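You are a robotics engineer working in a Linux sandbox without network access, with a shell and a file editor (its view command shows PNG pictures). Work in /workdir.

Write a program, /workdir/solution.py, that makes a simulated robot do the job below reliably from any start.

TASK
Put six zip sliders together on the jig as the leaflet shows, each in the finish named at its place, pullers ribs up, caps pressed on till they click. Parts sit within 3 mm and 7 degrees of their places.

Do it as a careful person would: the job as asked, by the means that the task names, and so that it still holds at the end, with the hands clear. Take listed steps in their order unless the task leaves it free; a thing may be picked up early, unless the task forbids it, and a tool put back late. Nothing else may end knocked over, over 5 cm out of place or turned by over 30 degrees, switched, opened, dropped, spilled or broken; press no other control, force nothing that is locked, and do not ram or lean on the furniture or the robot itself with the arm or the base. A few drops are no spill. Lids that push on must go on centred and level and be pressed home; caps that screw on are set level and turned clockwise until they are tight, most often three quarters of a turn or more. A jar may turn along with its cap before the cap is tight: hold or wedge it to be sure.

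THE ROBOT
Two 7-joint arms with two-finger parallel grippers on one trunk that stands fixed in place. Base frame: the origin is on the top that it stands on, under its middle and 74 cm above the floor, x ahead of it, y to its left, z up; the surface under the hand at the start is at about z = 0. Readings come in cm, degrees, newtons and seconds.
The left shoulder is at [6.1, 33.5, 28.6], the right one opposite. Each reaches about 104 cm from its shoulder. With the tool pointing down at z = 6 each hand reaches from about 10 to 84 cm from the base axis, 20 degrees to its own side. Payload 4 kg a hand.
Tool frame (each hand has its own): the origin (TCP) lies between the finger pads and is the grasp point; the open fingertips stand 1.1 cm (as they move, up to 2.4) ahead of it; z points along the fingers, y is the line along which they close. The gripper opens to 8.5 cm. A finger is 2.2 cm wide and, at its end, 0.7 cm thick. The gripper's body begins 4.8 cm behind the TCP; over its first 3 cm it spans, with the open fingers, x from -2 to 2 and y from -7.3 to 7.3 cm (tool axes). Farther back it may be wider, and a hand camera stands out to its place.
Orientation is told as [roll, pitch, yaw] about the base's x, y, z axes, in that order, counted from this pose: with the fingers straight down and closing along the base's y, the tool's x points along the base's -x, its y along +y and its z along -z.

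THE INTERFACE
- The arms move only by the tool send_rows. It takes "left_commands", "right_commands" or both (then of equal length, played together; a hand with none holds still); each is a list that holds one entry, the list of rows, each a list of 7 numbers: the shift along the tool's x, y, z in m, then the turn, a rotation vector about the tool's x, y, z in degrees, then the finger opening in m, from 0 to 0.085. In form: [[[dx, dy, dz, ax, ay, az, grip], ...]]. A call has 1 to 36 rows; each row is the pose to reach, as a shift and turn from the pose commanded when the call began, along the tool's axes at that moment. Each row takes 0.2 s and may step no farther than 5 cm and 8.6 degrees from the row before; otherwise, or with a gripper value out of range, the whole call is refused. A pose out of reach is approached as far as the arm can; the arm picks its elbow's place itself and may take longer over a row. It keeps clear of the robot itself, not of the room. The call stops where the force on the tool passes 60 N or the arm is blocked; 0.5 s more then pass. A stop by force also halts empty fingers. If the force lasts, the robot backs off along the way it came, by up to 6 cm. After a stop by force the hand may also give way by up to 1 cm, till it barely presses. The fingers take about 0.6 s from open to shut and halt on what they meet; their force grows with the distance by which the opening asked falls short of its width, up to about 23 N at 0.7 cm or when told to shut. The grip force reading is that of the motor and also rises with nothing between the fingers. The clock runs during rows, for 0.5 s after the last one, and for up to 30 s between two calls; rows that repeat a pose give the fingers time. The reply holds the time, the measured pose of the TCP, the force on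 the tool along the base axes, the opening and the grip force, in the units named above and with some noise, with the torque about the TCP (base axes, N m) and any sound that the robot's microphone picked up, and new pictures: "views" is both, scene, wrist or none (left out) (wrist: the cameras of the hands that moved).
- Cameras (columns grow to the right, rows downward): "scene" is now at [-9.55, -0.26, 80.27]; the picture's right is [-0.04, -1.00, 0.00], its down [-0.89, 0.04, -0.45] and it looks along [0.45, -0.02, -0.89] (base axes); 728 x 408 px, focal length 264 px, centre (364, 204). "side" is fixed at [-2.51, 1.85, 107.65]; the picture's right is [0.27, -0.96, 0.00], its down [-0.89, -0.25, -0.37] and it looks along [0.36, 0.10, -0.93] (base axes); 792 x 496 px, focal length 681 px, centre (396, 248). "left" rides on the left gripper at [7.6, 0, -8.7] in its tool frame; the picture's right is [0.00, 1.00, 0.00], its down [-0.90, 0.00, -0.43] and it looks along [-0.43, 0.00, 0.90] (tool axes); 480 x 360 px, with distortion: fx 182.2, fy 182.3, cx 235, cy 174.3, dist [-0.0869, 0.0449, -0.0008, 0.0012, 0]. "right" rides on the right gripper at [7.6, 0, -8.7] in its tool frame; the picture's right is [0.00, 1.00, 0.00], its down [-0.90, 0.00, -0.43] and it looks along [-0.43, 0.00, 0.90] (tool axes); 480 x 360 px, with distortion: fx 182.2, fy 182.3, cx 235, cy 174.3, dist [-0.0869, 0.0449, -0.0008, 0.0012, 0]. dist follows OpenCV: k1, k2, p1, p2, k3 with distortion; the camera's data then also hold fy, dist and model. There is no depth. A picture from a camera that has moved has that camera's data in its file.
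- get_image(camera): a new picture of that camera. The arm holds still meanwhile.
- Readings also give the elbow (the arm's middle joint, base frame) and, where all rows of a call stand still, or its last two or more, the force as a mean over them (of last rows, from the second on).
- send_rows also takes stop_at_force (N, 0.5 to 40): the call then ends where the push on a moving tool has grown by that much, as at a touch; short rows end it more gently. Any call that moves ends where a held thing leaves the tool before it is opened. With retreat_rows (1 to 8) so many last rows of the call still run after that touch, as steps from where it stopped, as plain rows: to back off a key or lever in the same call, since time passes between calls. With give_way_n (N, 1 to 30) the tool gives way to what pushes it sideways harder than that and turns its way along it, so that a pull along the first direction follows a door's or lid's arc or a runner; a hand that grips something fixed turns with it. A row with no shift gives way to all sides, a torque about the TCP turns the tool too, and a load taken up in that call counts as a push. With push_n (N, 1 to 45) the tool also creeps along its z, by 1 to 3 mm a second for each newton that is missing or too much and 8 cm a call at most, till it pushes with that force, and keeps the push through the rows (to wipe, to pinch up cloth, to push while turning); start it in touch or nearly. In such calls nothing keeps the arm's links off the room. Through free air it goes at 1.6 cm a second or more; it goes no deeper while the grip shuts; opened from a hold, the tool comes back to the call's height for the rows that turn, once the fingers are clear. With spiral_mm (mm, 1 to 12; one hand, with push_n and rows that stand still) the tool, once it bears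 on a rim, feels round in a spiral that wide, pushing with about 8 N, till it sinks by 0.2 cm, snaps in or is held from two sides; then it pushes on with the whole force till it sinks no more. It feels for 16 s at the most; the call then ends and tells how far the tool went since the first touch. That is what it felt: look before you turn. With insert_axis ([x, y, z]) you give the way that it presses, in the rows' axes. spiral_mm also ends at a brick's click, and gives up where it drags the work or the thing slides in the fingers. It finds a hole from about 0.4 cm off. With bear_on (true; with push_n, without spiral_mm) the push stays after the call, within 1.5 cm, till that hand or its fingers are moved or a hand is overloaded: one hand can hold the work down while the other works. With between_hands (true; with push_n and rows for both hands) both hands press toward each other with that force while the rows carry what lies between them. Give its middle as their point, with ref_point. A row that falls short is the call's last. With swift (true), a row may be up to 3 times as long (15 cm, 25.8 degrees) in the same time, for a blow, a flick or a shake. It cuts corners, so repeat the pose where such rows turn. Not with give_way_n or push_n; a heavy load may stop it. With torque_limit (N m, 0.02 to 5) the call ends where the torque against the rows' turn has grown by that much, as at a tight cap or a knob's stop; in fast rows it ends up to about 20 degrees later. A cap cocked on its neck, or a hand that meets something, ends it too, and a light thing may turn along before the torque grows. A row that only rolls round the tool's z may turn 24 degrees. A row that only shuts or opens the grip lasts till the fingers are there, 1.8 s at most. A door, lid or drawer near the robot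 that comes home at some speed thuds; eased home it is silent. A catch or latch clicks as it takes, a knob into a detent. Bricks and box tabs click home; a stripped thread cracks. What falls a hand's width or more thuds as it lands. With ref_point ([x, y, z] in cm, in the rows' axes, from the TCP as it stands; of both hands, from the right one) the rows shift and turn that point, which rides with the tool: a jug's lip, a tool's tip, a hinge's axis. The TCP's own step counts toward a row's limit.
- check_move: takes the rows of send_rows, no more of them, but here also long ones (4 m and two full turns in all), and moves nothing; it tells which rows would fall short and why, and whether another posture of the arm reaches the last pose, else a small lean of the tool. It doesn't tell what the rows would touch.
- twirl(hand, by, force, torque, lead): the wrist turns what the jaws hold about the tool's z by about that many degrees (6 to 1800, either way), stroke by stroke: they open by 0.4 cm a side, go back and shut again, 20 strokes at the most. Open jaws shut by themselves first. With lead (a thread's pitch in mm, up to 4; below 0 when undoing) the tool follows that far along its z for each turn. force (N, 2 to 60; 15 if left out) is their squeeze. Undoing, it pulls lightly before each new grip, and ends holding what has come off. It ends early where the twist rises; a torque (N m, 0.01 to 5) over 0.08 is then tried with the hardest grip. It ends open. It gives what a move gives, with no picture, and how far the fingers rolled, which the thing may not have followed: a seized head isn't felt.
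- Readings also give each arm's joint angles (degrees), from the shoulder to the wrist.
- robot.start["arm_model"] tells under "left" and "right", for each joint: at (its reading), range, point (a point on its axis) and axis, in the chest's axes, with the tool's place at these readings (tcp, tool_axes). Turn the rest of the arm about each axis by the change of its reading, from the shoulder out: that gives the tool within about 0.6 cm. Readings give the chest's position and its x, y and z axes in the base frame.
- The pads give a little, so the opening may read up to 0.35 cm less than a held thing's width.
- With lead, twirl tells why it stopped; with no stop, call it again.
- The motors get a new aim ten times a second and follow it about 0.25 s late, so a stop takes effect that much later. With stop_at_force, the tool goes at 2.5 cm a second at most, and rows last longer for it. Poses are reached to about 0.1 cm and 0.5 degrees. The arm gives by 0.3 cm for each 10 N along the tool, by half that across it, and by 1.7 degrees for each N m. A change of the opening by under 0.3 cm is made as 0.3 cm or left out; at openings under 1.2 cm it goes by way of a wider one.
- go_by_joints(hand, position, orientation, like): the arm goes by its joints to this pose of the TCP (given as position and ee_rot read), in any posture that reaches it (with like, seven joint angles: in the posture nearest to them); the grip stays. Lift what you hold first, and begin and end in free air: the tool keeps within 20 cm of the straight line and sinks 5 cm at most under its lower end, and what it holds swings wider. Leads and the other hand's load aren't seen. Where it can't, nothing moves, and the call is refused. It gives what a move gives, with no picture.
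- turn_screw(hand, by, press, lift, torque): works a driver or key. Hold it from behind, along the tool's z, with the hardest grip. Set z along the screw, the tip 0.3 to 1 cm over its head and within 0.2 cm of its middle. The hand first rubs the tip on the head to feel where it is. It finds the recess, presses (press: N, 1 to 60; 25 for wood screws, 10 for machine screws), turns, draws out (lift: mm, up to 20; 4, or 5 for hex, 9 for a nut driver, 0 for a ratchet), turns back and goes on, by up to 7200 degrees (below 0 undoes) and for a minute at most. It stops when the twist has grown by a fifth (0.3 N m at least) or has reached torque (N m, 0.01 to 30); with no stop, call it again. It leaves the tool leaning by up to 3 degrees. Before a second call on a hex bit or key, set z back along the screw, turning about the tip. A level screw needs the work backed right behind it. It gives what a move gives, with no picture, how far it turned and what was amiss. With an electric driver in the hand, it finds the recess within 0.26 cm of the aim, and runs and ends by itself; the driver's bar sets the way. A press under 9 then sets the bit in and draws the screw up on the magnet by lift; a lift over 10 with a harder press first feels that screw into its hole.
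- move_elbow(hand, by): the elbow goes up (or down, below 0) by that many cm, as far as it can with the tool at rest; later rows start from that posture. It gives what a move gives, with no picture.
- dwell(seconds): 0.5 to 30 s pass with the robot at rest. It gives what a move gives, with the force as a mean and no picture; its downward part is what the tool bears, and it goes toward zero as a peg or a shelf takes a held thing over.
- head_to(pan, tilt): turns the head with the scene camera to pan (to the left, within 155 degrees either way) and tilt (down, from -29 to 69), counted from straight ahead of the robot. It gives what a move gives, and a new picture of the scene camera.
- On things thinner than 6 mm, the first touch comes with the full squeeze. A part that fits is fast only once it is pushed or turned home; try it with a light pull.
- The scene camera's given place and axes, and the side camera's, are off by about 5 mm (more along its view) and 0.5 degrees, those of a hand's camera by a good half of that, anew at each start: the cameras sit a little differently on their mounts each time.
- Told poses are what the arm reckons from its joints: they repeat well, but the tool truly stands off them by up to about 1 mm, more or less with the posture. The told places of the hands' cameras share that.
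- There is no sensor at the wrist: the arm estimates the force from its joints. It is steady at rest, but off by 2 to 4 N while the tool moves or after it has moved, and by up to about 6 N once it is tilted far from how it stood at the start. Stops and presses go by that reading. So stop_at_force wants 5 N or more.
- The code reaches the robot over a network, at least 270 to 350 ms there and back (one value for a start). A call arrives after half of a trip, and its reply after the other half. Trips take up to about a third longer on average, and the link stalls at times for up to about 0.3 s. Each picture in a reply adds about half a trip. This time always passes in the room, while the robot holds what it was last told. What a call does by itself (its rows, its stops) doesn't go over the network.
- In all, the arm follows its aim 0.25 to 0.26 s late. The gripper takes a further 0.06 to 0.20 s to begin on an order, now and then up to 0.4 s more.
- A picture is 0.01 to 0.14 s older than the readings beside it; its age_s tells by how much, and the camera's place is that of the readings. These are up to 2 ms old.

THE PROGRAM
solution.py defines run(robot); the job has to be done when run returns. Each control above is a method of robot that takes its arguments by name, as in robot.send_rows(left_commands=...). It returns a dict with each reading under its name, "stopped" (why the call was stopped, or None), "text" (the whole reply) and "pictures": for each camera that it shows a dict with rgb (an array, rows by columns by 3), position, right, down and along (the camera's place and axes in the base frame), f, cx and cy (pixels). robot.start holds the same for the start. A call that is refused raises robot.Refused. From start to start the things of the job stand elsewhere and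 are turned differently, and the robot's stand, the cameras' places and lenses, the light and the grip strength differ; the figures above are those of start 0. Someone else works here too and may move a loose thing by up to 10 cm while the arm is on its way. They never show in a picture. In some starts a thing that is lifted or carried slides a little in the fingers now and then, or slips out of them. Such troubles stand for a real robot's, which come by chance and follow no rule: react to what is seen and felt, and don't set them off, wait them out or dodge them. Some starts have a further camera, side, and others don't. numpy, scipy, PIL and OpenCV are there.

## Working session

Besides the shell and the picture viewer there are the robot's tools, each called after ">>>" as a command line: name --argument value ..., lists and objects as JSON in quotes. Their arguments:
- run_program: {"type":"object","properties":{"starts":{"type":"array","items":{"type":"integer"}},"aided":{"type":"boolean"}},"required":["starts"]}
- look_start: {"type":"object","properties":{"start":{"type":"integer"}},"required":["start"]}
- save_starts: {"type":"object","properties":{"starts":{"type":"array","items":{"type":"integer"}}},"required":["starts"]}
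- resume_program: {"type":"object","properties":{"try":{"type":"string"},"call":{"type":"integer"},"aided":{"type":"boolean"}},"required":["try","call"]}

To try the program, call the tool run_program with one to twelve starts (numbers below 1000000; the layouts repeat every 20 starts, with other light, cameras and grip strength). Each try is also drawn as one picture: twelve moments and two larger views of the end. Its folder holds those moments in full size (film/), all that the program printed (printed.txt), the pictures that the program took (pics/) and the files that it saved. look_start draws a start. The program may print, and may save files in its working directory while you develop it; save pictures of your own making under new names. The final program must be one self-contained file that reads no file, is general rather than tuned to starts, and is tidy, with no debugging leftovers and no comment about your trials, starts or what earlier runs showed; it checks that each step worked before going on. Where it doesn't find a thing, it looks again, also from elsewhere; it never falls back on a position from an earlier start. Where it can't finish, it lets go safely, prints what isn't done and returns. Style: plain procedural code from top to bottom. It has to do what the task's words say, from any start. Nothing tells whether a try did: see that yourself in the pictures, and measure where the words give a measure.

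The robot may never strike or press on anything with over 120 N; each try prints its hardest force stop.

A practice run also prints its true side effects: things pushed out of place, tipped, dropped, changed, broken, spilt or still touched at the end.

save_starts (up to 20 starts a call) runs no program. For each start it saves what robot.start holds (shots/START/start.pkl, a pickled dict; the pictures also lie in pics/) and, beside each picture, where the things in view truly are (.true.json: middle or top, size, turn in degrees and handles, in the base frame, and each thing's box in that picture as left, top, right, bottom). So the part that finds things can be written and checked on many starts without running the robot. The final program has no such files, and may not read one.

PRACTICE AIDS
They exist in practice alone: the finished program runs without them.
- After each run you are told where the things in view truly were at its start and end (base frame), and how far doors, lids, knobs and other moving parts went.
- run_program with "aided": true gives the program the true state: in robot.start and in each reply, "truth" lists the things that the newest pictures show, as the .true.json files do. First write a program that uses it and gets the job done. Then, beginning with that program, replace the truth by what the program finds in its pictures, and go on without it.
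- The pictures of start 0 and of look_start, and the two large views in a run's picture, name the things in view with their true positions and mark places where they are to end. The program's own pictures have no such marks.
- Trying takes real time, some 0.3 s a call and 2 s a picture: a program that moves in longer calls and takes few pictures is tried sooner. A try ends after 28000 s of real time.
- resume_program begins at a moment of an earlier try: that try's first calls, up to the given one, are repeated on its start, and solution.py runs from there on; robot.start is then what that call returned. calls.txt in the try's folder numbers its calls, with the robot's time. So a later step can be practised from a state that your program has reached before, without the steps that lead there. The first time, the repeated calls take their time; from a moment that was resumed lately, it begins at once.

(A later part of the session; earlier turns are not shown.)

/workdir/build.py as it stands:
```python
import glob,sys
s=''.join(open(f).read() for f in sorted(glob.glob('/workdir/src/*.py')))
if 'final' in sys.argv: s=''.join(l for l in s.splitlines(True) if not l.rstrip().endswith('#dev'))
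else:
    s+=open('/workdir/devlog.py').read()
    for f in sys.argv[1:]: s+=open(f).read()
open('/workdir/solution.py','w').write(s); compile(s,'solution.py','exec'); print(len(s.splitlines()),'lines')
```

```bash
cd /workdir; cat src/d_parts.py
```

```text
# ---------------------------------------------------------------- finding the loose parts

PAD = 100
SEARCH_RADIUS = {"body": 2.1, "puller": 3.2, "cap": 1.6}
SURE_SCORE = {"body": 3.6, "puller": 4.2, "cap": 1.8}
STEADY_LIES = {"body": [turn(x=by) @ turn(z=nose) for by, nose in ((0, 0), (90, -6.8), (-90, 6.8), (151, 0), (180, 0), (209, 0))],
               "puller": [np.eye(3), turn(x=90)], "cap": [turn(x=by) for by in (0, 90, -90, 180)]}
COMPASS = np.array([turn(z=way)[:2, 0] for way in range(0, 360, 45)])
LEANS = [turn(*(by * way)) for by in (17, 33) for way in COMPASS]
LEANING_LIES = {"body": LEANS, "cap": LEANS + [turn(x=by) for by in (-120, -60, 60, 120)],
                "puller": [turn(y=pitch) @ turn(x=roll) for pitch in range(-27, 28, 9) for roll in (-36, -16, 0, 16, 36)]
                + [turn(x=by) for by in (-60, 60)]}


def cells_of(job, points):
    """The cells of the height maps, a millimetre each, under these points."""
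    cells = ((undo(job.board, points)[..., :2] + (30, 70)) * 10).astype(int)
    return np.clip(cells[..., 0], 0, 699), np.clip(cells[..., 1], 0, 1399)


def middle_of(part):
    return apply(part.pose, SHAPES[part.kind].middle)


def heap(job, ground, blocks):
    """A height map with these blocks added."""
    height = ground.copy()
    for block in sorted(blocks, key=lambda block: block[:, 2].max()):
        cv2.fillConvexPoly(height, cv2.convexHull(np.column_stack(cells_of(job, block)[::-1]).astype(np.int32)), block[:, 2].max())
    return np.maximum(height, ground)


def blocks_of(parts):
    return [apply(part.pose, block) for part in parts for block in SHAPES[part.kind].blocks]


def height_map(job, parts):
    """The ground with the holders and these parts on it."""
    return heap(job, job.ground, [apply(job.jig, block) for block in JIG.blocks[1:]] + blocks_of(parts))


def supports(job, loose=()):
    """A height map of all that a part can rest on, these loose parts included."""
    return cv2.erode(height_map(job, [*loose, *(part for part in job.parts if part.seated)]), np.ones((3, 3)))


def note_supports(job):
    """Notes the heights of the ground (the table, the board, the rack and the plate), bare and with all that is fixed on it."""
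    slabs = [(job.board, BOARD, BOARD_TOP), (job.jig, PLATE, PLATE_TOP)] + [(job.board, rail, RAIL_TOP) for rail in RAILS]
    job.ground = heap(job, np.zeros((700, 1400)), [apply(pose, box_corners(np.add(sides[:2], (0.05, -0.05)), np.add(sides[2:], (0.05, -0.05)), [top - PLATE_TOP]))
                                                   for pose, sides, top in slabs])
    job.rest = supports(job)


def note_jig(job, pose):
    """Notes that the jig has slid to a new pose, with all that is on its holders."""
    change, job.jig = pose @ np.linalg.inv(job.jig), pose
    print("JIG MOVED", np.round(undo(job.board, pose[:3, 3]), 2), round(heading(pose[:, 0]), 1))  #dev
    for place in job.places:
        place.holder, place.hand = change @ place.holder, None
        for part in place.parts.values():
            part.pose = change @ part.pose
    note_supports(job)


def cover(job, place, but=None):
    """A test of which lines of sight near a place run into the ground, the jig or another known part."""
    others = [(SHAPES[part.kind], part.pose) for part in job.parts if part is not but and apart(middle_of(part), place) < 6]

    def hides(rays):
        hidden = rays[..., 2] < job.ground[cells_of(job, rays)] - 0.2
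        for shape, pose in others + [(JIG, job.jig)]:
            hidden[:, 2:] |= inside(shape, undo(pose, rays[:, 2:]))
        return hidden.any(1)
    return hides


def corner_strength(view, points, seen):
    """How strong the picture's edges are in their weakest direction, around these points of a level grid."""
    colour = np.log(cv2.GaussianBlur(sample(view.rgb, project(view, points)), (0, 0), 0.6) + np.float32(20))
    du, dv = gradients(colour - 0.5 * colour.mean(2, keepdims=True))
    damping = seen[..., None] / np.sqrt(np.sqrt((du ** 2 + dv ** 2).sum(2, keepdims=True)) + 0.03)
    uu, vv, uv = (cv2.GaussianBlur((a * b * damping ** 2).sum(2), (0, 0), 3.0) for a, b in ((du, du), (dv, dv), (du, dv)))
    return (uu + vv) / 2 - np.hypot((uu - vv) / 2, uv)


def find_spots(job, views):
    """Places where a loose part may lie, each with its strength, the strongest first."""
    points = apply(job.board, grid(np.arange(-24, 26, 0.2), np.arange(-52, 52, 0.2), 1.3 - PLATE_TOP))
    on_jig = [box_corners((-2.5, 3.8), (y - 1.3, y + 1.3), (0, 1.6)) for y in HOLDER_YS] + [box_corners((PLATE[0], -7.4), PLATE[2:], [0])]
    on_jig += [box_corners((PLATE[1] - 0.3, PLATE[1]), (side * 16.7, side * PLATE[3]), (-1, 0)) for side in (-1, 1)]
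    leaflet = [box_corners((18.6, 45), (-23, 23), (-PLATE_TOP, -PLATE_TOP + 0.1)),
               np.vstack([box_corners([18.6], (-22, 22), [-PLATE_TOP]), box_corners([32], (-22, 22), (-PLATE_TOP, 23))])]
    known = [apply(job.jig, block) for block in on_jig] + [apply(job.leaflet, block) for block in leaflet]
    total, weight = np.zeros((2, *points.shape[:2]))
    for view in views:
        mask, sight = view.free.copy(), view.pose[:3, 3] - points
        for block in known:
            if (undo(view.pose, block)[:, 2] > 0.5).any():
                paint(view, mask, block, 0)
        seen = cv2.erode(sample(mask, project(view, points)), np.ones((5, 5))) > 0.9
        share = (sight[..., 2] / np.linalg.norm(sight, axis=-1)) ** 4
        total = total + share * corner_strength(view, points, seen)
        weight = weight + share * cv2.GaussianBlur(seen.astype(float), (0, 0), 3.0)
    strength = total / np.maximum(weight, 0.3)
    strength = cv2.GaussianBlur(strength - ndimage.percentile_filter(strength, 30, (71, 1)), (0, 0), 3.5)
    peaks = (strength == ndimage.maximum_filter(strength, 7)) & (strength > 0.003) & (points[..., 0] > 9)
    for shoulder in job.shoulder.values():
        peaks &= apart(np.moveaxis(points, -1, 0), shoulder) > 6.5
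    return sorted(zip(strength[peaks], points[peaks]), key=lambda spot: -spot[0])


def edge_maps(view):
    """For twelve directions, how good an edge (0 to 1) lies at or beside each pixel."""
    maps = []
    uu, vv, uv = ((a * b).sum(2) for a, b in ((view.du, view.du), (view.dv, view.dv), (view.du, view.dv)))
    for way in np.radians(np.arange(0, 180, 15)).tolist():
        across = np.maximum((uu + vv) / 2 + (uu - vv) / 2 * math.cos(2 * way) + uv * math.sin(2 * way), 0)
        strength = np.maximum(np.sqrt(across) - 1.2 * np.sqrt(np.maximum(uu + vv - across, 0)), 0)
        maps.append(cv2.GaussianBlur(strength / (strength + 2.6 * float(view.grain)), (0, 0), 0.8))
    return np.pad(np.where(view.free > 0, maps, 0.25) - 0.25, ((0, 0), (PAD, PAD), (PAD, PAD))).astype(np.float32)


def search(job, kind, place, views, rest, lies, leaning=False):
    """Lays a part on its supports around a place, in each lie and at each yaw; gives the poses that suit best first."""
    shape = SHAPES[kind]
    steps = np.arange(-1, 1.001, 0.16 / SEARCH_RADIUS[kind]) * SEARCH_RADIUS[kind]
    spots = (grid(steps, steps, 0.0) + (place[0], place[1], 0)).reshape(-1, 3)
    rows, columns = cells_of(job, spots)
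    for view in views:
        if not hasattr(view, "edges"):
            view.edges = edge_maps(view)
    found = []
    for lie, yaw in product(lies, np.arange(0, 180 if kind == "cap" else 360, 6 if kind == "puller" else 10)):
        axes = turn(z=yaw) @ lie
        arms = (shape.points - shape.middle) @ axes.T
        under = arms[(shape.points[:, 2] < 0.01) | (arms[:, 2] < arms[:, 2].min() + 0.1)][::2]
        reach = np.round(10 * under @ job.board[:3, :3]).astype(int)
        ground = rest.take((rows * 1400 + columns)[:, None] + reach[:, 0] * 1400 + reach[:, 1], mode="clip")
        spots[:, 2] = (ground - under[:, 2]).max(1)
        touches = ground - under[:, 2] > spots[:, 2:] - 0.25
        steady = (touches.astype(np.float32) @ (under[:, :2] @ COMPASS.T > -0.3).astype(np.float32)).all(1)
        if leaning:
            steady &= np.where(touches, ground, 0).max(1) > np.where(touches, ground, 9).min(1) + 0.2
        if not steady.any():
            continue
        centres = spots[steady]
        centre, score = centres[np.argmin(np.linalg.norm(centres[:, :2] - place[:2], axis=1))], 0.0
        for view in views:
            sight = in_sight(shape, frame(centre - axes @ shape.middle, axes), view, nothing, anywhere=True)
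            _, height, width = view.edges.shape
            origins = np.round(np.clip(project(view, centres), -20, (width - 2 * PAD + 20, height - 2 * PAD + 20)) + PAD)
            offsets = np.round(project(view, centre + arms[sight.seen]) - project(view, centre))
            ways = np.round(heading(sight.normals.T) / 15) % 12
            index = (origins @ (1, width)).astype(int)[:, None] + (offsets @ (1, width) + ways * width * height).astype(int)
            score = score + view.edges.take(index, mode="clip") @ (sight.weights * np.where(sight.outline, 1.0, 0.6))
        found.append((score.max(), frame(centres[score.argmax()] - axes @ shape.middle, axes)))
    return [pose for _, pose in sorted(found, key=lambda pair: -pair[0])]


def near_a_step(job, kind, pose, rest):
    shape = SHAPES[kind]
    return np.ptp(rest[cells_of(job, apply(pose, shape.middle + 1.3 * (shape.points - shape.middle)))]) > 0.2


def borne(job, kind, pose, rest):
    """Whether its supports touch a part all round its middle."""
    points = apply(pose, SHAPES[kind].points)
    gaps = points[:, 2] - rest[cells_of(job, points)]
    arms = points[gaps < 0.22] - apply(pose, SHAPES[kind].middle)
    return (arms[:, :2] @ COMPASS.T > -0.35).any(0).all()


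def hollow_shows(pose, views):
    """How plainly (0 to 0.5) the pictures show the hollow or the notch that a cap in this pose turns upward."""
    def shades(view, points):
        return np.log(sample(view.rgb, project(view, apply(pose, points))) + 10.0)

    if pose[2, 2] < -0.57:
        hollow = box_corners((-0.66, -0.58, -0.5, 0.5, 0.58, 0.66), (-0.08, 0, 0.08), [0.1])
        rim = np.vstack([box_corners((-0.85, -0.65, -0.45, 0.45, 0.65, 0.85), (-0.33, 0.33), [0]), box_corners((-0.92, 0.92), (-0.2, 0.2), [0])])
        signs = [np.median(shades(view, rim).mean(1)) - np.median(shades(view, hollow).mean(1)) for view in views]
    else:
        side = [0.41 * np.sign(pose[2, 1])]
        notch = box_corners((-0.16, 0, 0.16), side, (0.1, 0.19, 0.28))
        wall = np.vstack([box_corners((-0.75, -0.55, 0.55, 0.75), side, (0.15, 0.3, 0.45)), box_corners((-0.3, 0, 0.3), side, [0.6])])
        signs = []
        for view in views:
            colour = np.median(shades(view, wall), axis=0)
            signs.append(np.abs(shades(view, notch) - colour).mean() - np.abs(shades(view, wall) - colour).mean())
    return np.clip(np.mean(signs), 0, 0.5)


def ribs_show(pose, views):
    """How plainly the pictures show ribs, two to the cm, on the upper face of a puller: from 1 on they are there."""
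    points = grid(np.arange(-1.4, 2.1, 0.04), np.arange(-0.5, 0.51, 0.1), 0.28)
    waves = np.exp(2j * np.pi * points[..., :2] @ np.transpose([(2, 0), *product((1.5, 2, 2.5, 3, 3.5), (-2.73, -1.82, 1.82, 2.73))]))
    signs = []
    for view in views:
        pixels = project(view, apply(pose, points))
        if sample(view.free, pixels).min() > 0.9:
            shade = np.log(sample(view.rgb.mean(2, dtype=np.float32), pixels) + 10)
            shade = (shade - ndimage.gaussian_filter1d(shade, 6, axis=0)) * np.sqrt(np.hanning(len(shade)))[:, None]
            ribs, *grain = np.abs((shade[..., None] * waves).mean((0, 1)))
            signs.append(ribs / (np.median(grain) + 0.00035) / 2.15)
    return np.mean(signs) if signs else np.nan


def settle(job, kind, pose, views, rest, but):
    """Fits a part that lies about so: in the nearest steady lie, or leaning where there is something to lean on."""
    shape = SHAPES[kind]
    middle = apply(pose, shape.middle)
    hides = cover(job, middle, but)
    fits = []
    if near_a_step(job, kind, pose, rest):
        fits.append(fit(shape, pose, views, (0.5, 0.5, 0.3, 8, 8, 8), hides, floor=lambda points: rest[cells_of(job, points)]))
        fits[0].flat, pose = False, fits[0].pose
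        fits[0].score -= (0.16 if borne(job, kind, pose, rest) else 0.3) * abs(fits[0].score)
        middle = apply(pose, shape.middle)
    lie = min(STEADY_LIES[kind], key=lambda lie: angle_between(lie[2], pose[2, :3]))
    if not fits or angle_between(lie[2], pose[2, :3]) < 14:
        axes = turn(z=heading((pose[:3, :3] @ lie.T)[:, 0])) @ lie
        pose = frame(middle - axes @ shape.middle, axes)
        points = apply(pose, shape.middle + 0.85 * (shape.points - shape.middle))
        pose[2, 3] += rest[cells_of(job, points)].max() - apply(pose, shape.points)[:, 2].min()
        fits.append(fit(shape, pose, views, (0.5, 0.5, 0.02, 0.001, 0.001, 8), hides))
        fits[-1].flat = lie is STEADY_LIES[kind][0]
    found = max(fits, key=lambda found: found.score)
    tilt = angle_between(found.pose[:3, 2], (0, 0, 1))
    if tilt > 55:
        found.score *= (0.72 + 1.25 * hollow_shows(found.pose, views) if kind == "cap"
                        else 0.75 if kind == "puller" else 0.96 if tilt < 125 else 0.85)
    found.kind, found.score = kind, found.score / len(views)
    return found


def colour_of(found, views):
    """How yellow a part looks, and how bright beside the rest of the picture."""
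    shape = SHAPES[found.kind]
    cells = shape.low + (np.argwhere(shape.filled[::3, ::3, ::3]) * 3 + 0.5) * CELL
    points = apply(found.pose, shape.middle + 0.75 * (cells - shape.middle))
    looks = []
    for view in views:
        pixels = project(view, points)
        pixels = pixels[sample(view.free, pixels) > 0.9]
        if len(pixels) > 10:
            colours = np.log(sample(view.rgb, pixels) + 4.0)
            looks.append((np.median(colours[:, 0] - colours[:, 2]),
                          np.percentile(colours.mean(1), 30) - np.log(np.median(view.grey[view.free > 0]) + 4.0)))
    return np.mean(looks, axis=0) if looks else (0, 0)


def rated(job, found, views):
    """Notes a fit's finish, and how sure it is that a part is there: from 1 on there is little doubt."""
    yellow, bright = colour_of(found, views)
    found.colour = yellow, bright  #dev
    found.finish = "gold" if yellow > 0.62 else "silver" if bright > -0.42 else "black"
    off_colour = np.clip(min(abs(yellow) - 0.18, 0.9 - yellow), 0, 0.5)
    edges = min(found.score / SURE_SCORE[found.kind] / (0.85 if found.finish == "black" else 1), (np.mean(found.shares) - 0.22) / 0.17)
    ends = undo(job.jig, apply(found.pose, SHAPES[found.kind].middle + [(-1, 0, 0), (1, 0, 0)]))
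    on_lettering = found.kind == "cap" and found.finish != "gold" and (np.abs(ends[:, :2] - (LABEL_X, 0)) < (0.55, 17)).all()
    found.trust = edges * (1 - 1.5 * off_colour) * (0.55 if on_lettering else 1)
    found.ribs = ribs_show(found.pose, views) if found.kind == "puller" else np.nan
    return found


def overlaps(job, found, but):
    """Whether a find takes up the room of a known part, or is that very part."""
    shape = SHAPES[found.kind]
    core = apply(found.pose, shape.middle + 0.7 * (shape.points - shape.middle))
    for part in job.parts:
        if part is not but and apart(middle_of(part), core[0]) < 7:
            other = SHAPES[part.kind]
            alike = (part.kind, part.finish) == (found.kind, found.finish) and np.abs(part.pose - found.pose).max() < 0.6
            if alike or (np.abs(undo(part.pose, core) - other.middle) < 0.42 * other.size).all(1).mean() > 0.25:
                return True
    return False


def seat_of(place, kind):
    """Where a part belongs: by the holder for a body, by the body for the others."""
    if kind == "body":
        return place.holder @ frame(SEAT[kind])
    body = place.parts["body"].pose
    x, y, _ = undo(place.holder, apply(body, np.subtract(SEAT["cap"], SEAT["body"])))
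    if kind == "cap":
        return frame(apply(place.holder, (x, y, SEAT["cap"][2])), body[:3, :3])
    return place.holder @ frame((x, y, 0), turn(z=heading((4.9, -y)))) @ frame(np.subtract(SEAT[kind], (SEAT["cap"][0], 0, 0)))


def fit_at_seat(job, place, kind, views, but):
    """The best fit for a part at or near its seat."""
    seat = seat_of(place, kind)
    hides = cover(job, seat[:3, 3], but)
    if kind == "body":
        starts, slack = [(x, 0, 0) for x in (0, -0.4, -0.8, -1.3, -1.8, -2.3)], (0.3, 0.2, 0.001, 0.001, 0.001, 3)
    else:
        starts, slack = [(0, 0, 0), (0, 0, 0.5), (0.35, 0, 0.4), (-0.35, 0, 0.4), (0, 0.4, 0.3), (0, -0.4, 0.3)], (0.3, 0.3, 0.2, 2, 3, 5)
    found = max((fit(SHAPES[kind], seat @ frame(start), views, slack, hides) for start in starts), key=lambda found: found.score)
    found.pose[2, 3] = max(found.pose[2, 3], seat[2, 3])
    found.kind, found.score, found.flat = kind, found.score / len(views), angle_between(found.pose[:3, 2], (0, 0, 1)) < 8
    log_seat(job, place, found)  #dev
    return rated(job, found, views)


def identify(job, spot, views, kinds, but=None):
    """The part that best explains what the views show around a spot; None if none does."""
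    def fits_for(kind, lies, count, leaning=False, rest=job.rest):
        poses = search(job, kind, spot, views, rest, lies, leaning)[:count]
        return [rated(job, settle(job, kind, pose, views, rest, but), views) for pose in poses]

    def best_of(fits):
        fits = [found for found in fits if found.trust > 0.6 and not overlaps(job, found, but)]
        return max(fits, key=lambda found: (found.trust >= 1, found.score), default=None)

    if len(views) < 2:
        return None
    fits = [found for kind in kinds for found in fits_for(kind, STEADY_LIES[kind][:1], 4)]
    fits += [fit_at_seat(job, place, kind, views, but) for place in job.places for kind in kinds
             if len(place.parts) == KINDS.index(kind) and apart(seat_of(place, kind)[:3, 3], spot) < 2.5]
    others = [part for part in job.parts if part.kind == "puller" and not part.seated and part is not but and apart(middle_of(part), spot) < 4.5]
    if others and "puller" in kinds:
        fits += fits_for("puller", LEANING_LIES["puller"], 6, rest=supports(job, others))
    best = best_of(fits)
    if best and best.flat and np.mean(best.shares) > 0.58:
        kinds = [best.kind] if best.kind == "cap" or (best.kind == "body" and near_a_step(job, "body", best.pose, job.rest)) else []
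    for kind in kinds:
        fits += [found for lie in STEADY_LIES[kind][1:] for found in fits_for(kind, [lie], 2)]
        fits += fits_for(kind, LEANING_LIES[kind], 8, True)
    return best_of(fits)
```

```bash
cd /workdir; python build.py
```

```text
1856 lines
```

>>> run_program --starts '[142,143,147,148,150,151,153,154,157,158]'

```text
start 142: the program ran to its end; ended at 1262 s after 492 calls; force stops 0; side effects: none; picture: runs/032_start142/film.png
truly, at the start (base frame, cm): gold slider body middle [25.2, 18.6, 1.7], turned -144.0 degrees; gold slider puller middle [44.5, 1.2, 1.9], turned -93.0 degrees; black slider body middle [35.2, 22.2, 1.7], turned 145.0 degrees; black slider puller middle [44.5, -19.6, 1.9], turned -92.0 degrees; silver slider body middle [46.0, 25.2, 1.7], turned 35.0 degrees; silver slider puller middle [44.5, 6.6, 1.9], turned -88.0 degrees; black slider body middle [46.2, 18.1, 1.7], turned 68.0 degrees; black slider puller middle [44.5, -3.8, 1.9], turned -89.0 degrees; silver slider body middle [23.2, 27.7, 0.8], turned -100.0 degrees; silver slider puller middle [44.5, -14.1, 1.9], turned -87.0 degrees; gold slider body middle [38.3, 31.9, 0.8], turned 143.0 degrees; gold slider puller middle [44.5, -9.1, 1.9], turned -91.0 degrees; gold slider cap middle [42.0, -29.1, 1.3], turned -83.0 degrees; black slider cap middle [24.1, -39.0, 1.3], turned -153.0 degrees; silver slider cap middle [37.9, -38.4, 1.3], turned -22.0 degrees; black slider cap middle [32.4, -32.2, 1.3], turned 52.0 degrees
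truly, at the end (base frame, cm): gold slider body middle [31.0, 7.5, 2.7], turned -90.0 degrees; gold slider puller middle [33.7, 7.5, 3.2], turned -90.0 degrees; black slider body middle [31.0, 1.9, 2.7], turned -90.0 degrees; black slider puller middle [33.6, -9.3, 3.2], turned -89.0 degrees; silver slider body middle [31.1, -3.7, 2.7], turned -90.0 degrees; silver slider puller middle [33.6, -3.7, 3.2], turned -91.0 degrees; black slider body middle [31.1, -9.3, 2.7], turned -90.0 degrees; black slider puller middle [33.6, 1.9, 3.2], turned -91.0 degrees; silver slider body middle [31.1, -14.9, 2.7], turned -90.0 degrees; silver slider puller middle [33.7, -14.9, 3.2], turned -90.0 degrees; gold slider body middle [31.1, -20.5, 2.7], turned -90.0 degrees; gold slider puller middle [33.7, -20.4, 3.2], turned -90.0 degrees; gold slider cap middle [30.8, 7.5, 3.4], turned -90.0 degrees; black slider cap middle [30.8, -9.3, 3.4], turned -90.0 degrees; silver slider cap middle [30.8, -3.7, 3.4], turned -91.0 degrees; black slider cap middle [30.8, 1.9, 3.4], turned -90.0 degrees
5.92, 4.64] F [-0.7, -0.1, -0.6] w 2.08 
  again p161 [27.1, -6.5] black cap [27.04, -6.37, 2.29] y-0 t0 flat s2.1 tr1.3 [0.42, 0.6, 0.53] [-0.0, -0.8] 
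PLAN t1107 c419 3 black cap [27.04, -6.37, 2.29] y-0 t0 right w0.9 o2.5 cost 0.2 lean 0 FIT
  check 0.08 [0.63]
  shut c423 [27.09, -6.37, 4.55] F [-0.3, 1.0, 0.1] w 0.93 
  set (0, 0) 0.11 c429 [30.72, -9.29, 5.77] F [1.5, 1.4, 1.4] w 0.93 
  press 0.10: 0.12 c434 [30.74, -9.23, 6.33] F [-0.6, 0.2, 8.8] w 0.0 
  !! call 435 ['heard: snap']
  press 0.45: 0.03 c435 [30.71, -9.23, 6.22] F [-2.0, -1.6, 14.8] w 0.0 SNAP
PLAN t1140 c436 4 silver cap [27.02, -29.05, 1.3] y-8 t0 left w0.9 o2.5 cost 3.1 lean 0 FIT
  check 0.06 [0.61]
  shut c442 [27.04, -29.0, 3.56] F [0.0, -2.1, 2.2] w 0.93 
  set (0, 0) 0.07 c448 [30.82, -14.9, 5.73] F [0.2, -0.4, 6.0] w 0.93 
  press 0.10: 0.17 c453 [30.83, -14.95, 6.38] F [0.2, 2.1, 9.0] w 0.0 
  press 0.45: 0.17 c454 [30.83, -14.98, 6.36] F [-0.9, 2.5, 14.3] w 0.0 
  press 0.70: 0.16 c455 [30.83, -14.99, 6.34] F [-1.0, 3.1, 17.3] w 0.0 
  !! call 456 ['heard: snap']
  press 0.95: 0.08 c456 [30.83, -14.94, 6.24] F [-2.3, 3.8, 21.1] w 0.0 SNAP
PLAN t1182 c457 5 gold cap [43.55, -38.02, 1.31] y160 t0 right w0.9 o2.5 cost 6.4 lean 0 stop [27.16, -17.67, 2.34] y-180 t0
  check 0.07 [0.69]
  shut c462 [43.62, -38.01, 3.48] F [0.7, 1.1, -0.2] w 0.93 
  put down c465 [27.2, -17.63, 4.55] F [0.3, 1.7, -0.9] w 0.93 
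  again p167 [27.1, -17.6] gold cap [27.18, -17.55, 2.3] y-0 t0 flat s2.6 tr1.5 [0.82, 0.7, 0.64] [1.4, -0.3] 
PLAN t1215 c470 5 gold cap [27.18, -17.55, 2.3] y-0 t0 right w0.9 o2.5 cost 0.1 lean 0 FIT
  elbow right [91.2, 20.7, 57.2, 140.9, -33.6, 32.3, -66.2] [6.5, -17.58, 67.71]
  !! call 473 right [22.72, -15.41, 9.97] aim [22.8, -15.4, 10.0] None ['right hand out of reach, approached as far as the arm can: row 1']
  elbow now [58.1, 14.7, 14.3, 140.0, -7.9, 26.1, -97.1] [12.19, -24.08, 69.19]
  holder [0.05 0.01 0.  ] [0.4  0.32 0.29]
  seat p170 body [-0.02, 0.05, -0.0] [-0.0, -0.0, 0.2] s5.2 [0.65, 0.83, 0.59] 
  seat p170 puller [-0.03, 0.04, -0.0] [-0.2, 2.4, 0.0] s9.8 [0.7, 0.66, 0.6] 
  check 0.11 [0.66]
  shut c478 [27.25, -17.42, 4.53] F [-1.1, 0.9, -0.4] w 0.93 
  set (0, 0) 0.44 c484 [30.92, -20.41, 6.07] F [-1.4, -1.3, 12.2] w 0.93 
  press 0.10: 0.13 c489 [30.76, -20.39, 6.34] F [-0.3, 0.1, 7.3] w 0.0 
  !! call 490 ['heard: snap']
  press 0.45: 0.01 c490 [30.78, -20.38, 6.2] F [-2.0, -0.9, 16.2] w 0.0 SNAP
END t 1259.2 calls 491 pictures 172 cpu 64 MB 343

start 143: the program ran to its end; ended at 1513 s after 612 calls; force stops 0; side effects: none; picture: runs/032_start143/film.png
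truly, at the start (base frame, cm): gold slider body middle [42.3, 33.6, 1.7], turned -172.0 degrees; gold slider puller middle [44.5, 11.2, 1.9], turned -93.0 degrees; black slider body middle [26.0, 41.2, 0.8], turned -98.0 degrees; black slider puller middle [44.5, -9.6, 1.9], turned -92.0 degrees; silver slider body middle [20.4, 35.4, 1.5], turned 137.0 degrees; silver slider puller middle [44.5, 16.6, 1.9], turned -88.0 degrees; black slider body middle [19.4, 13.1, 1.3], turned 69.0 degrees; black slider puller middle [44.5, 6.1, 1.9], turned -89.0 degrees; silver slider body middle [25.8, 25.1, 1.7], turned -175.0 degrees; silver slider puller middle [44.5, -4.2, 1.9], turned -87.0 degrees; gold slider body middle [37.0, 37.9, 1.3], turned -69.0 degrees; gold slider puller middle [44.5, 0.9, 1.9], turned -91.0 degrees; gold slider cap middle [42.2, -20.0, 1.3], turned 15.0 degrees; black slider cap middle [29.2, -29.1, 1.3], turned 97.0 degrees; silver slider cap middle [32.7, -22.2, 1.3], turned -57.0 degrees; black slider cap middle [34.5, -19.1, 1.3], turned -79.0 degrees
truly, at the end (base frame, cm): gold slider body middle [31.1, 17.5, 2.7], turned -90.0 degrees; gold slider puller middle [33.7, -10.5, 3.2], turned -91.0 degrees; black slider body middle [31.1, 11.9, 2.7], turned -90.0 degrees; black slider puller middle [33.6, 0.7, 3.2], turned -90.0 degrees; silver slider body middle [31.1, -4.9, 2.7], turned -90.0 degrees; silver slider puller middle [33.6, 6.3, 3.2], turned -90.0 degrees; black slider body middle [31.0, 0.8, 2.7], turned -90.0 degrees; black slider puller middle [33.7, 12.0, 3.2], turned -90.0 degrees; silver slider body middle [30.9, 6.3, 2.7], turned -89.0 degrees; silver slider puller middle [33.7, -4.9, 3.2], turned -90.0 degrees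; gold slider body middle [31.0, -10.5, 2.7], turned -90.0 degrees; gold slider puller middle [33.8, 17.5, 3.2], turned -90.0 degrees; gold slider cap middle [30.8, 17.5, 3.4], turned -90.0 degrees; black slider cap middle [30.7, 0.8, 3.4], turned 90.0 degrees; silver slider cap middle [30.8, -4.9, 3.4], turned -90.0 degrees; black slider cap middle [30.8, 11.9, 3.4], turned 90.0 degrees
.19, 3.45] F [1.3, -0.2, 0.9] w 0.94 
  set (0, 0) 0.11 c526 [30.9, -4.86, 5.66] F [0.1, -0.9, 1.7] w 0.94 
  press 0.10: 0.11 c531 [30.82, -4.79, 6.32] F [1.0, -1.1, 7.4] w 0.0 
  press 0.45: 0.09 c532 [30.82, -4.77, 6.28] F [1.1, -1.3, 14.0] w 0.0 
  !! call 533 ['heard: snap']
  press 0.70: 0.02 c533 [30.83, -4.78, 6.2] F [0.2, -2.7, 17.3] w 0.0 SNAP
PLAN t1363 c534 5 gold cap [38.0, -30.85, 0.4] y154 t0 right w2.1 o2.7 cost 18.8 lean 0 stop [27.26, -7.7, 2.34] y-150 t0
  check 0.1 [0.7]
  shut c538 [37.77, -31.46, 2.57] F [0.2, -0.8, 0.2] w 2.11 
  put down c541 [27.65, -8.16, 4.54] F [1.4, -0.8, 0.4] w 2.11 
  again p202 [27.3, -7.6] gold cap [27.26, -7.57, 2.31] y30 t0 flat s3.4 tr1.9 [0.79, 0.75, 0.75] [1.4, -0.2] 
PLAN t1391 c546 5 gold cap [27.26, -7.57, 2.31] y30 t0 right w0.9 o2.5 cost 0.1 lean 0 FIT
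  holder [ 0.01 -0.03  0.  ] [0.36 0.27 0.37]
  seat p205 body [-0.09, 0.01, 0.0] [-0.0, 0.0, -1.2] s6.0 [0.88, 0.59, 0.76] 
  seat p205 puller [0.02, 0.04, 0.02] [-0.5, 1.5, -0.6] s10.4 [0.7, 0.66, 0.71] 
  check 0.11 [0.69]
  shut c553 [27.21, -7.61, 4.56] F [1.2, -0.3, 0.2] w 0.94 
  set (0, 0) 0.48 c559 [30.8, -10.43, 6.13] F [-1.3, 0.0, 10.7] w 0.94 
  set (0.2, 0) 0.53 c563 [30.95, -10.46, 6.18] F [-0.4, -1.1, 13.1] w 0.94 
  set (-0.2, 0) 0.55 c567 [30.55, -10.46, 6.2] F [-1.1, -0.3, 13.6] w 0.94 
  set (0, 0.15) 0.53 c571 [30.75, -10.32, 6.18] F [-0.6, -3.1, 13.6] w 0.94 
  set (0, -0.15) 0.53 c575 [30.76, -10.65, 6.18] F [-0.9, -2.9, 13.3] w 0.94 
  set (0.42, 0) 0.54 c579 [31.2, -10.47, 6.19] F [-0.2, -2.1, 11.1] w 0.94 
  set (-0.42, 0) 0.52 c583 [30.32, -10.42, 6.17] F [-0.7, -1.6, 13.0] w 0.94 
  put down c586 [27.14, -10.41, 4.57] F [0.5, -1.6, 1.4] w 0.94 
  again p209 [27.2, -10.4] gold cap [27.26, -10.4, 2.33] y-2 t0 flat s3.3 tr1.8 [0.72, 0.69, 0.78] [1.3, -0.3] 
PLAN t1469 c591 5 gold cap [27.26, -10.4, 2.33] y-2 t0 right w0.9 o2.5 cost 0.2 lean 0 FIT
  holder [ 0.02 -0.02  0.  ] [0.37 0.32 0.38]
  seat p212 body [-0.07, 0.06, 0.0] [-0.0, 0.0, -0.4] s6.0 [0.8, 0.54, 0.65] 
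  seat p212 puller [-0.03, 0.01, 0.02] [-0.1, 3.2, -0.8] s10.9 [0.74, 0.64, 0.69] 
  check 0.02 [0.66]
  shut c598 [27.24, -10.38, 4.55] F [1.0, 0.3, 1.5] w 0.94 
  set (0, 0) 0.16 c604 [30.82, -10.42, 5.78] F [0.8, -1.4, 4.1] w 0.94 
  press 0.10: 0.12 c609 [30.83, -10.4, 6.33] F [-0.9, -1.3, 7.2] w 0.0 
  !! call 610 ['heard: snap']
  press 0.45: 0.03 c610 [30.84, -10.43, 6.22] F [-1.9, -3.2, 15.1] w 0.0 SNAP
END t 1510.1 calls 611 pictures 214 cpu 117 MB 388

start 147: the program ran to its end; ended at 1232 s after 471 calls; force stops 0; side effects: none; picture: runs/032_start147/film.png
truly, at the start (base frame, cm): gold slider body middle [34.5, 16.1, 1.7], turned -78.0 degrees; gold slider puller middle [44.5, 1.2, 1.9], turned -93.0 degrees; black slider body middle [33.9, 23.9, 1.7], turned -29.0 degrees; black slider puller middle [44.5, -19.6, 1.9], turned -92.0 degrees; silver slider body middle [44.4, 25.8, 1.7], turned 103.0 degrees; silver slider puller middle [44.5, 6.6, 1.9], turned -88.0 degrees; black slider body middle [49.4, 17.8, 1.7], turned 156.0 degrees; black slider puller middle [44.5, -3.8, 1.9], turned -89.0 degrees; silver slider body middle [20.5, 15.1, 1.6], turned -47.0 degrees; silver slider puller middle [44.5, -14.1, 1.9], turned -87.0 degrees; gold slider body middle [25.7, 32.6, 0.8], turned 55.0 degrees; gold slider puller middle [44.5, -9.1, 1.9], turned -91.0 degrees; gold slider cap middle [45.3, -31.2, 1.3], turned -101.0 degrees; black slider cap middle [29.4, -43.7, 0.4], turned 55.0 degrees; silver slider cap middle [37.5, -35.0, 1.3], turned -179.0 degrees; black slider cap middle [35.7, -31.6, 1.3], turned 89.0 degrees
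truly, at the end (base frame, cm): gold slider body middle [31.0, 7.6, 2.7], turned -90.0 degrees; gold slider puller middle [33.7, 7.6, 3.2], turned -90.0 degrees; black slider body middle [31.0, 2.0, 2.7], turned -90.0 degrees; black slider puller middle [33.8, -9.3, 3.2], turned -90.0 degrees; silver slider body middle [31.0, -3.6, 2.7], turned -90.0 degrees; silver slider puller middle [33.6, -3.6, 3.2], turned -91.0 degrees; black slider body middle [31.0, -9.2, 2.7], turned -90.0 degrees; black slider puller middle [33.7, 2.0, 3.2], turned -91.0 degrees; silver slider body middle [30.9, -14.9, 2.7], turned -90.0 degrees; silver slider puller middle [33.6, -14.8, 3.2], turned -90.0 degrees; gold slider body middle [31.1, -20.5, 2.7], turned -90.0 degrees; gold slider puller middle [33.8, -20.5, 3.2], turned -90.0 degrees; gold slider cap middle [30.8, 7.6, 3.4], turned 90.0 degrees; black slider cap middle [30.8, -9.2, 3.4], turned -91.0 degrees; silver slider cap middle [30.8, -3.6, 3.4], turned 90.0 degrees; black slider cap middle [30.8, 2.0, 3.4], turned 90.0 degrees
ut c379 [37.54, -34.95, 3.51] F [-0.3, 0.1, -3.3] w 0.92 
  set (0, 0) 0.12 c387 [30.85, -3.62, 5.72] F [-0.8, -0.5, 0.7] w 0.92 
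  press 0.10: 0.14 c392 [30.87, -3.6, 6.34] F [-3.1, 1.3, 6.9] w 0.0 
  press 0.45: 0.12 c393 [30.87, -3.58, 6.31] F [-3.7, 0.2, 13.0] w 0.0 
  !! call 394 ['heard: snap']
  press 0.70: 0.03 c394 [30.85, -3.63, 6.2] F [-4.8, 0.3, 18.0] w 0.0 SNAP
PLAN t1058 c395 3 black cap [29.36, -43.6, 0.41] y145 t0 right w0.9 o2.5 cost 3.8 lean 0 FIT
  check 0.1 [0.71]
  shut c399 [29.34, -43.63, 2.65] F [0.7, 1.4, -0.3] w 0.92 
  set (0, 0) 0.12 c406 [30.83, -9.22, 5.76] F [-0.7, 0.9, 0.5] w 0.92 
  press 0.10: 0.12 c411 [30.92, -9.25, 6.32] F [-0.3, 0.0, 7.9] w 0.0 
  press 0.45: 0.10 c412 [30.92, -9.23, 6.29] F [-1.5, -1.0, 14.3] w 0.0 
  !! call 413 ['heard: snap']
  press 0.70: 0.02 c413 [30.9, -9.23, 6.19] F [-1.6, -2.7, 19.5] w 0.0 SNAP
PLAN t1100 c414 4 silver cap [24.0, -27.42, 1.3] y63 t0 left w0.9 o2.5 cost 1.7 lean 0 FIT
  check 0.05 [0.62]
  shut c421 [24.0, -27.47, 3.48] F [-0.3, 0.9, -0.5] w 0.92 
  set (0, 0) 0.09 c427 [30.74, -14.79, 5.67] F [-0.5, 2.0, 1.8] w 0.92 
  press 0.10: 0.12 c432 [30.82, -14.78, 6.32] F [-0.1, 2.3, 2.9] w 0.0 
  press 0.45: 0.10 c433 [30.82, -14.8, 6.29] F [-0.9, 4.6, 10.0] w 0.0 
  press 0.70: 0.10 c434 [30.83, -14.82, 6.27] F [-1.3, 5.6, 13.3] w 0.0 
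  !! call 435 ['heard: snap']
  press 0.95: 0.02 c435 [30.83, -14.77, 6.18] F [-1.9, 5.8, 15.6] w 0.0 SNAP
PLAN t1149 c436 5 gold cap [42.04, -35.23, 1.31] y166 t0 right w0.9 o2.5 cost 6.4 lean 0 stop [27.26, -17.71, 2.34] y-180 t0
  check 0.08 [0.7]
  shut c442 [42.06, -35.23, 3.51] F [-0.9, -0.3, -1.6] w 0.92 
  put down c445 [27.24, -17.7, 4.55] F [0.8, 1.7, -0.1] w 0.92 
  again p160 [27.2, -17.7] gold cap [27.28, -17.73, 2.32] y-1 t0 flat s2.6 tr1.5 [0.64, 0.73, 0.67] [1.4, -0.2] 
PLAN t1186 c450 5 gold cap [27.28, -17.73, 2.32] y-1 t0 right w0.9 o2.5 cost 0.1 lean 0 FIT
  holder [-0.04 -0.09  0.  ] [0.3  0.35 0.26]
  seat p163 body [-0.02, 0.09, 0.0] [0.0, 0.0, -1.7] s5.5 [0.84, 0.66, 0.52] 
  seat p163 puller [0.05, 0.05, 0.0] [0.4, 2.2, -0.0] s10.7 [0.69, 0.68, 0.63] 
  check 0.04 [0.69]
  shut c457 [27.28, -17.72, 4.47] F [-1.4, 1.5, 0.1] w 0.92 
  set (0, 0) 0.14 c463 [30.85, -20.46, 5.69] F [-2.0, 1.6, 4.2] w 0.92 
  press 0.10: 0.12 c468 [30.89, -20.45, 6.32] F [-2.8, 1.1, 9.7] w 0.0 
  !! call 469 ['heard: snap']
  press 0.45: 0.01 c469 [30.86, -20.45, 6.2] F [-3.8, 0.2, 16.7] w 0.0 SNAP
END t 1229.1 calls 470 pictures 165 cpu 58 MB 346

start 148: the program ran to its end; ended at 1220 s after 490 calls; force stops 0; side effects: none; picture: runs/032_start148/film.png
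truly, at the start (base frame, cm): gold slider body middle [40.1, 21.8, 1.7], turned -169.0 degrees; gold slider puller middle [39.5, 6.2, 1.9], turned -93.0 degrees; black slider body middle [29.7, 37.8, 0.8], turned -64.0 degrees; black slider puller middle [39.5, -14.6, 1.9], turned -92.0 degrees; silver slider body middle [37.0, 27.3, 1.7], turned -95.0 degrees; silver slider puller middle [39.5, 11.6, 1.9], turned -88.0 degrees; black slider body middle [16.8, 22.1, 1.7], turned -4.0 degrees; black slider puller middle [39.5, 1.2, 1.9], turned -89.0 degrees; silver slider body middle [24.0, 20.4, 1.7], turned 142.0 degrees; silver slider puller middle [39.5, -9.1, 1.9], turned -87.0 degrees; gold slider body middle [23.8, 37.6, 0.8], turned -3.0 degrees; gold slider puller middle [39.5, -4.1, 1.9], turned -91.0 degrees; gold slider cap middle [37.0, -24.1, 1.3], turned -83.0 degrees; black slider cap middle [19.2, -39.8, 0.4], turned -29.0 degrees; silver slider cap middle [32.2, -33.5, 1.3], turned -52.0 degrees; black slider cap middle [29.5, -24.1, 1.3], turned -79.0 degrees
truly, at the end (base frame, cm): gold slider body middle [26.0, 12.5, 2.7], turned -90.0 degrees; gold slider puller middle [28.8, -15.5, 3.2], turned -90.0 degrees; black slider body middle [26.1, -4.3, 2.7], turned -90.0 degrees; black slider puller middle [28.8, 6.9, 3.2], turned -90.0 degrees; silver slider body middle [26.0, 1.3, 2.7], turned -90.0 degrees; silver slider puller middle [28.7, -9.8, 3.2], turned -91.0 degrees; black slider body middle [26.0, 6.9, 2.7], turned -90.0 degrees; black slider puller middle [28.7, -4.3, 3.2], turned -90.0 degrees; silver slider body middle [26.0, -9.9, 2.7], turned -90.0 degrees; silver slider puller middle [28.7, 1.3, 3.2], turned -90.0 degrees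; gold slider body middle [26.0, -15.5, 2.7], turned -90.0 degrees; gold slider puller middle [28.7, 12.5, 3.2], turned -90.0 degrees; gold slider cap middle [25.8, 12.5, 3.4], turned 89.0 degrees; black slider cap middle [25.8, -4.3, 3.4], turned 90.0 degrees; silver slider cap middle [25.8, 1.3, 3.4], turned -90.0 degrees; black slider cap middle [25.8, 6.9, 3.4], turned -90.0 degrees
heck 0.07 [0.65]
  shut c406 [19.63, -40.24, 2.71] F [0.0, -0.9, 1.8] w 2.07 
  put down c410 [22.23, -0.82, 4.66] F [1.9, 1.4, 3.6] w 2.07 
  again p161 [22.2, -1.4] black cap [22.23, -1.4, 2.3] y0 t0 flat s3.5 tr2.3 [0.56, 0.7, 0.75] [0.1, -0.8] 
PLAN t1062 c415 3 black cap [22.23, -1.4, 2.3] y0 t0 right w0.9 o2.5 cost 0.4 lean 0 FIT
  holder [ 0.05 -0.05  0.  ] [0.37 0.49 0.51]
  seat p164 body [-0.02, -0.08, 0.0] [-0.0, -0.0, -0.8] s4.5 [0.76, 0.51, 0.76] 
  seat p164 puller [0.02, -0.04, -0.0] [-1.0, 1.9, -1.6] s8.7 [0.68, 0.5, 0.58] 
  check 0.06 [0.68]
  shut c422 [22.2, -1.34, 4.55] F [-0.6, 1.1, 1.2] w 0.91 
  set (0, 0) 0.09 c428 [25.87, -4.34, 5.74] F [2.0, -1.0, 6.5] w 0.91 
  press 0.10: 0.14 c433 [25.87, -4.29, 6.35] F [-0.6, 0.0, 9.8] w 0.0 
  press 0.45: 0.12 c434 [25.88, -4.26, 6.31] F [-2.1, -0.9, 18.3] w 0.0 
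  !! call 435 ['heard: snap']
  press 0.70: 0.04 c435 [25.87, -4.29, 6.22] F [-3.2, -2.1, 21.5] w 0.0 SNAP
PLAN t1104 c436 4 silver cap [17.27, -22.19, 1.29] y54 t0 left w0.9 o2.5 cost 2.6 lean 0 FIT
  check 0.16 [0.57]
  shut c442 [17.32, -22.22, 3.55] F [-1.6, 0.3, -0.5] w 0.91 
  set (0, 0) 0.11 c448 [25.87, -9.75, 5.77] F [-1.5, -2.1, -0.3] w 0.91 
  press 0.10: 0.13 c453 [25.99, -9.8, 6.34] F [-1.6, 1.5, 4.5] w 0.0 
  press 0.45: 0.12 c454 [26.0, -9.88, 6.31] F [-1.2, 2.8, 11.1] w 0.0 
  !! call 455 ['heard: snap']
  press 0.70: 0.02 c455 [26.0, -9.85, 6.2] F [-1.8, 3.9, 13.1] w 0.0 SNAP
PLAN t1144 c456 5 gold cap [39.5, -32.72, 1.3] y142 t0 right w0.9 o2.5 cost 6.7 lean 0 stop [22.23, -12.62, 2.34] y180 t0
  check 0.08 [0.68]
  shut c461 [39.48, -32.71, 3.53] F [-0.2, 1.0, 1.5] w 0.91 
  put down c464 [22.31, -12.55, 4.5] F [-1.2, 0.6, 1.5] w 0.91 
  again p170 [22.3, -12.6] gold cap [22.34, -12.52, 2.32] y-2 t0 flat s3.7 tr2.1 [0.78, 0.75, 0.75] [1.6, -0.3] 
PLAN t1176 c469 5 gold cap [22.34, -12.52, 2.32] y-2 t0 right w0.9 o2.5 cost 0.2 lean 0 FIT
  holder [ 0.03  0.05 -0.  ] [0.31 0.4  0.48]
  seat p173 body [-0.02, 0.0, 0.0] [0.0, -0.0, 2.1] s5.8 [0.63, 0.77, 0.83] 
  seat p173 puller [0.09, -0.05, -0.0] [0.5, 1.7, -0.4] s10.7 [0.68, 0.77, 0.61] 
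  check 0.07 [0.78]
  shut c476 [22.38, -12.52, 4.54] F [3.0, 0.7, 0.8] w 0.91 
  set (0, 0) 0.45 c482 [25.87, -15.44, 6.07] F [-0.2, -1.2, 12.2] w 0.91 
  press 0.10: 0.13 c487 [25.92, -15.35, 6.34] F [1.2, -0.1, 8.4] w 0.0 
  !! call 488 ['heard: snap']
  press 0.45: 0.04 c488 [25.91, -15.35, 6.23] F [1.0, -1.2, 16.3] w 0.0 SNAP
END t 1216.9 calls 489 pictures 175 cpu 59 MB 348

start 150: the program ran to its end; ended at 1427 s after 546 calls; force stops 0; side effects: none; picture: runs/032_start150/film.png
truly, at the start (base frame, cm): gold slider body middle [20.9, 22.9, 0.8], turned -69.0 degrees; gold slider puller middle [44.5, -3.8, 1.9], turned -93.0 degrees; black slider body middle [31.6, 17.3, 1.7], turned -136.0 degrees; black slider puller middle [44.5, -24.6, 1.9], turned -92.0 degrees; silver slider body middle [34.4, 11.3, 1.7], turned -42.0 degrees; silver slider puller middle [44.5, 1.6, 1.9], turned -88.0 degrees; black slider body middle [43.1, 19.5, 1.7], turned -151.0 degrees; black slider puller middle [44.5, -8.8, 1.9], turned -89.0 degrees; silver slider body middle [49.0, 18.4, 1.7], turned 139.0 degrees; silver slider puller middle [44.5, -19.1, 1.9], turned -87.0 degrees; gold slider body middle [30.5, 26.2, 0.8], turned -57.0 degrees; gold slider puller middle [44.5, -14.1, 1.9], turned -91.0 degrees; gold slider cap middle [42.0, -34.1, 1.3], turned -83.0 degrees; black slider cap middle [21.5, -38.0, 1.3], turned -71.0 degrees; silver slider cap middle [32.4, -38.3, 1.3], turned -175.0 degrees; black slider cap middle [34.5, -34.1, 1.3], turned -79.0 degrees
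truly, at the end (base frame, cm): gold slider body middle [30.9, -25.5, 2.7], turned -90.0 degrees; gold slider puller middle [33.6, -25.5, 3.2], turned -90.0 degrees; black slider body middle [31.1, -14.3, 2.7], turned -90.0 degrees; black slider puller middle [33.8, -14.3, 3.2], turned -90.0 degrees; silver slider body middle [31.1, -8.7, 2.7], turned -90.0 degrees; silver slider puller middle [33.7, -8.6, 3.2], turned -90.0 degrees; black slider body middle [31.0, -3.1, 2.7], turned -90.0 degrees; black slider puller middle [33.7, -3.0, 3.2], turned -91.0 degrees; silver slider body middle [31.0, -19.9, 2.7], turned -90.0 degrees; silver slider puller middle [33.8, -19.9, 3.2], turned -90.0 degrees; gold slider body middle [31.1, 2.5, 2.7], turned -90.0 degrees; gold slider puller middle [33.7, 2.6, 3.2], turned -91.0 degrees; gold slider cap middle [30.7, -25.5, 3.4], turned -91.0 degrees; black slider cap middle [30.8, -14.3, 3.4], turned -91.0 degrees; silver slider cap middle [30.8, -8.6, 3.4], turned 90.0 degrees; black slider cap middle [30.8, -3.1, 3.4], turned -90.0 degrees
F [0.3, 0.8, -0.9] w 0.92 
  press 0.10: 0.12 c471 [30.83, -14.18, 6.33] F [-2.4, 1.7, 5.7] w 0.0 
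  !! call 472 ['heard: snap']
  press 0.45: 0.03 c472 [30.8, -14.16, 6.22] F [-1.5, 0.2, 12.2] w 0.0 SNAP
PLAN t1255 c473 4 silver cap [26.12, -31.38, 1.3] y165 t0 right w0.9 o2.5 cost 12.3 lean 10 stop [27.25, -19.88, 2.34] y-180 t0
  check 0.05 [0.53]
  shut c477 [26.46, -31.51, 3.58] F [0.1, -0.3, 1.3] w 0.92 
  put down c480 [27.63, -19.92, 4.68] F [0.1, -0.1, -2.2] w 0.92 
  again p194 [27.3, -19.9] silver cap [27.28, -19.95, 2.3] y180 t0 flat s3.8 tr2.1 [0.58, 0.62, 0.57] [0.0, 0.3] 
PLAN t1283 c485 4 silver cap [27.28, -19.95, 2.3] y180 t0 left w0.9 o2.5 cost 2.7 lean 0 FIT
  holder [-0.02 -0.01 -0.  ] [0.62 0.35 0.37]
  seat p197 body [-0.01, 0.11, -0.0] [0.0, 0.0, 0.5] s4.1 [0.65, 0.81, 0.56] 
  seat p197 puller [0.06, -0.0, -0.0] [-0.6, 1.7, 1.2] s9.6 [0.66, 0.68, 0.53] 
  check 0.03 [0.4]
  shut c493 [27.31, -19.95, 4.49] F [-0.3, 2.0, -0.8] w 0.92 
  set (0, 0) 0.12 c500 [30.78, -19.81, 5.71] F [1.8, -0.3, 0.5] w 0.92 
  press 0.10: 0.16 c505 [30.84, -19.75, 6.37] F [1.3, 2.4, 2.0] w 0.0 
  press 0.45: 0.16 c506 [30.85, -19.8, 6.35] F [0.2, 4.4, 7.0] w 0.0 
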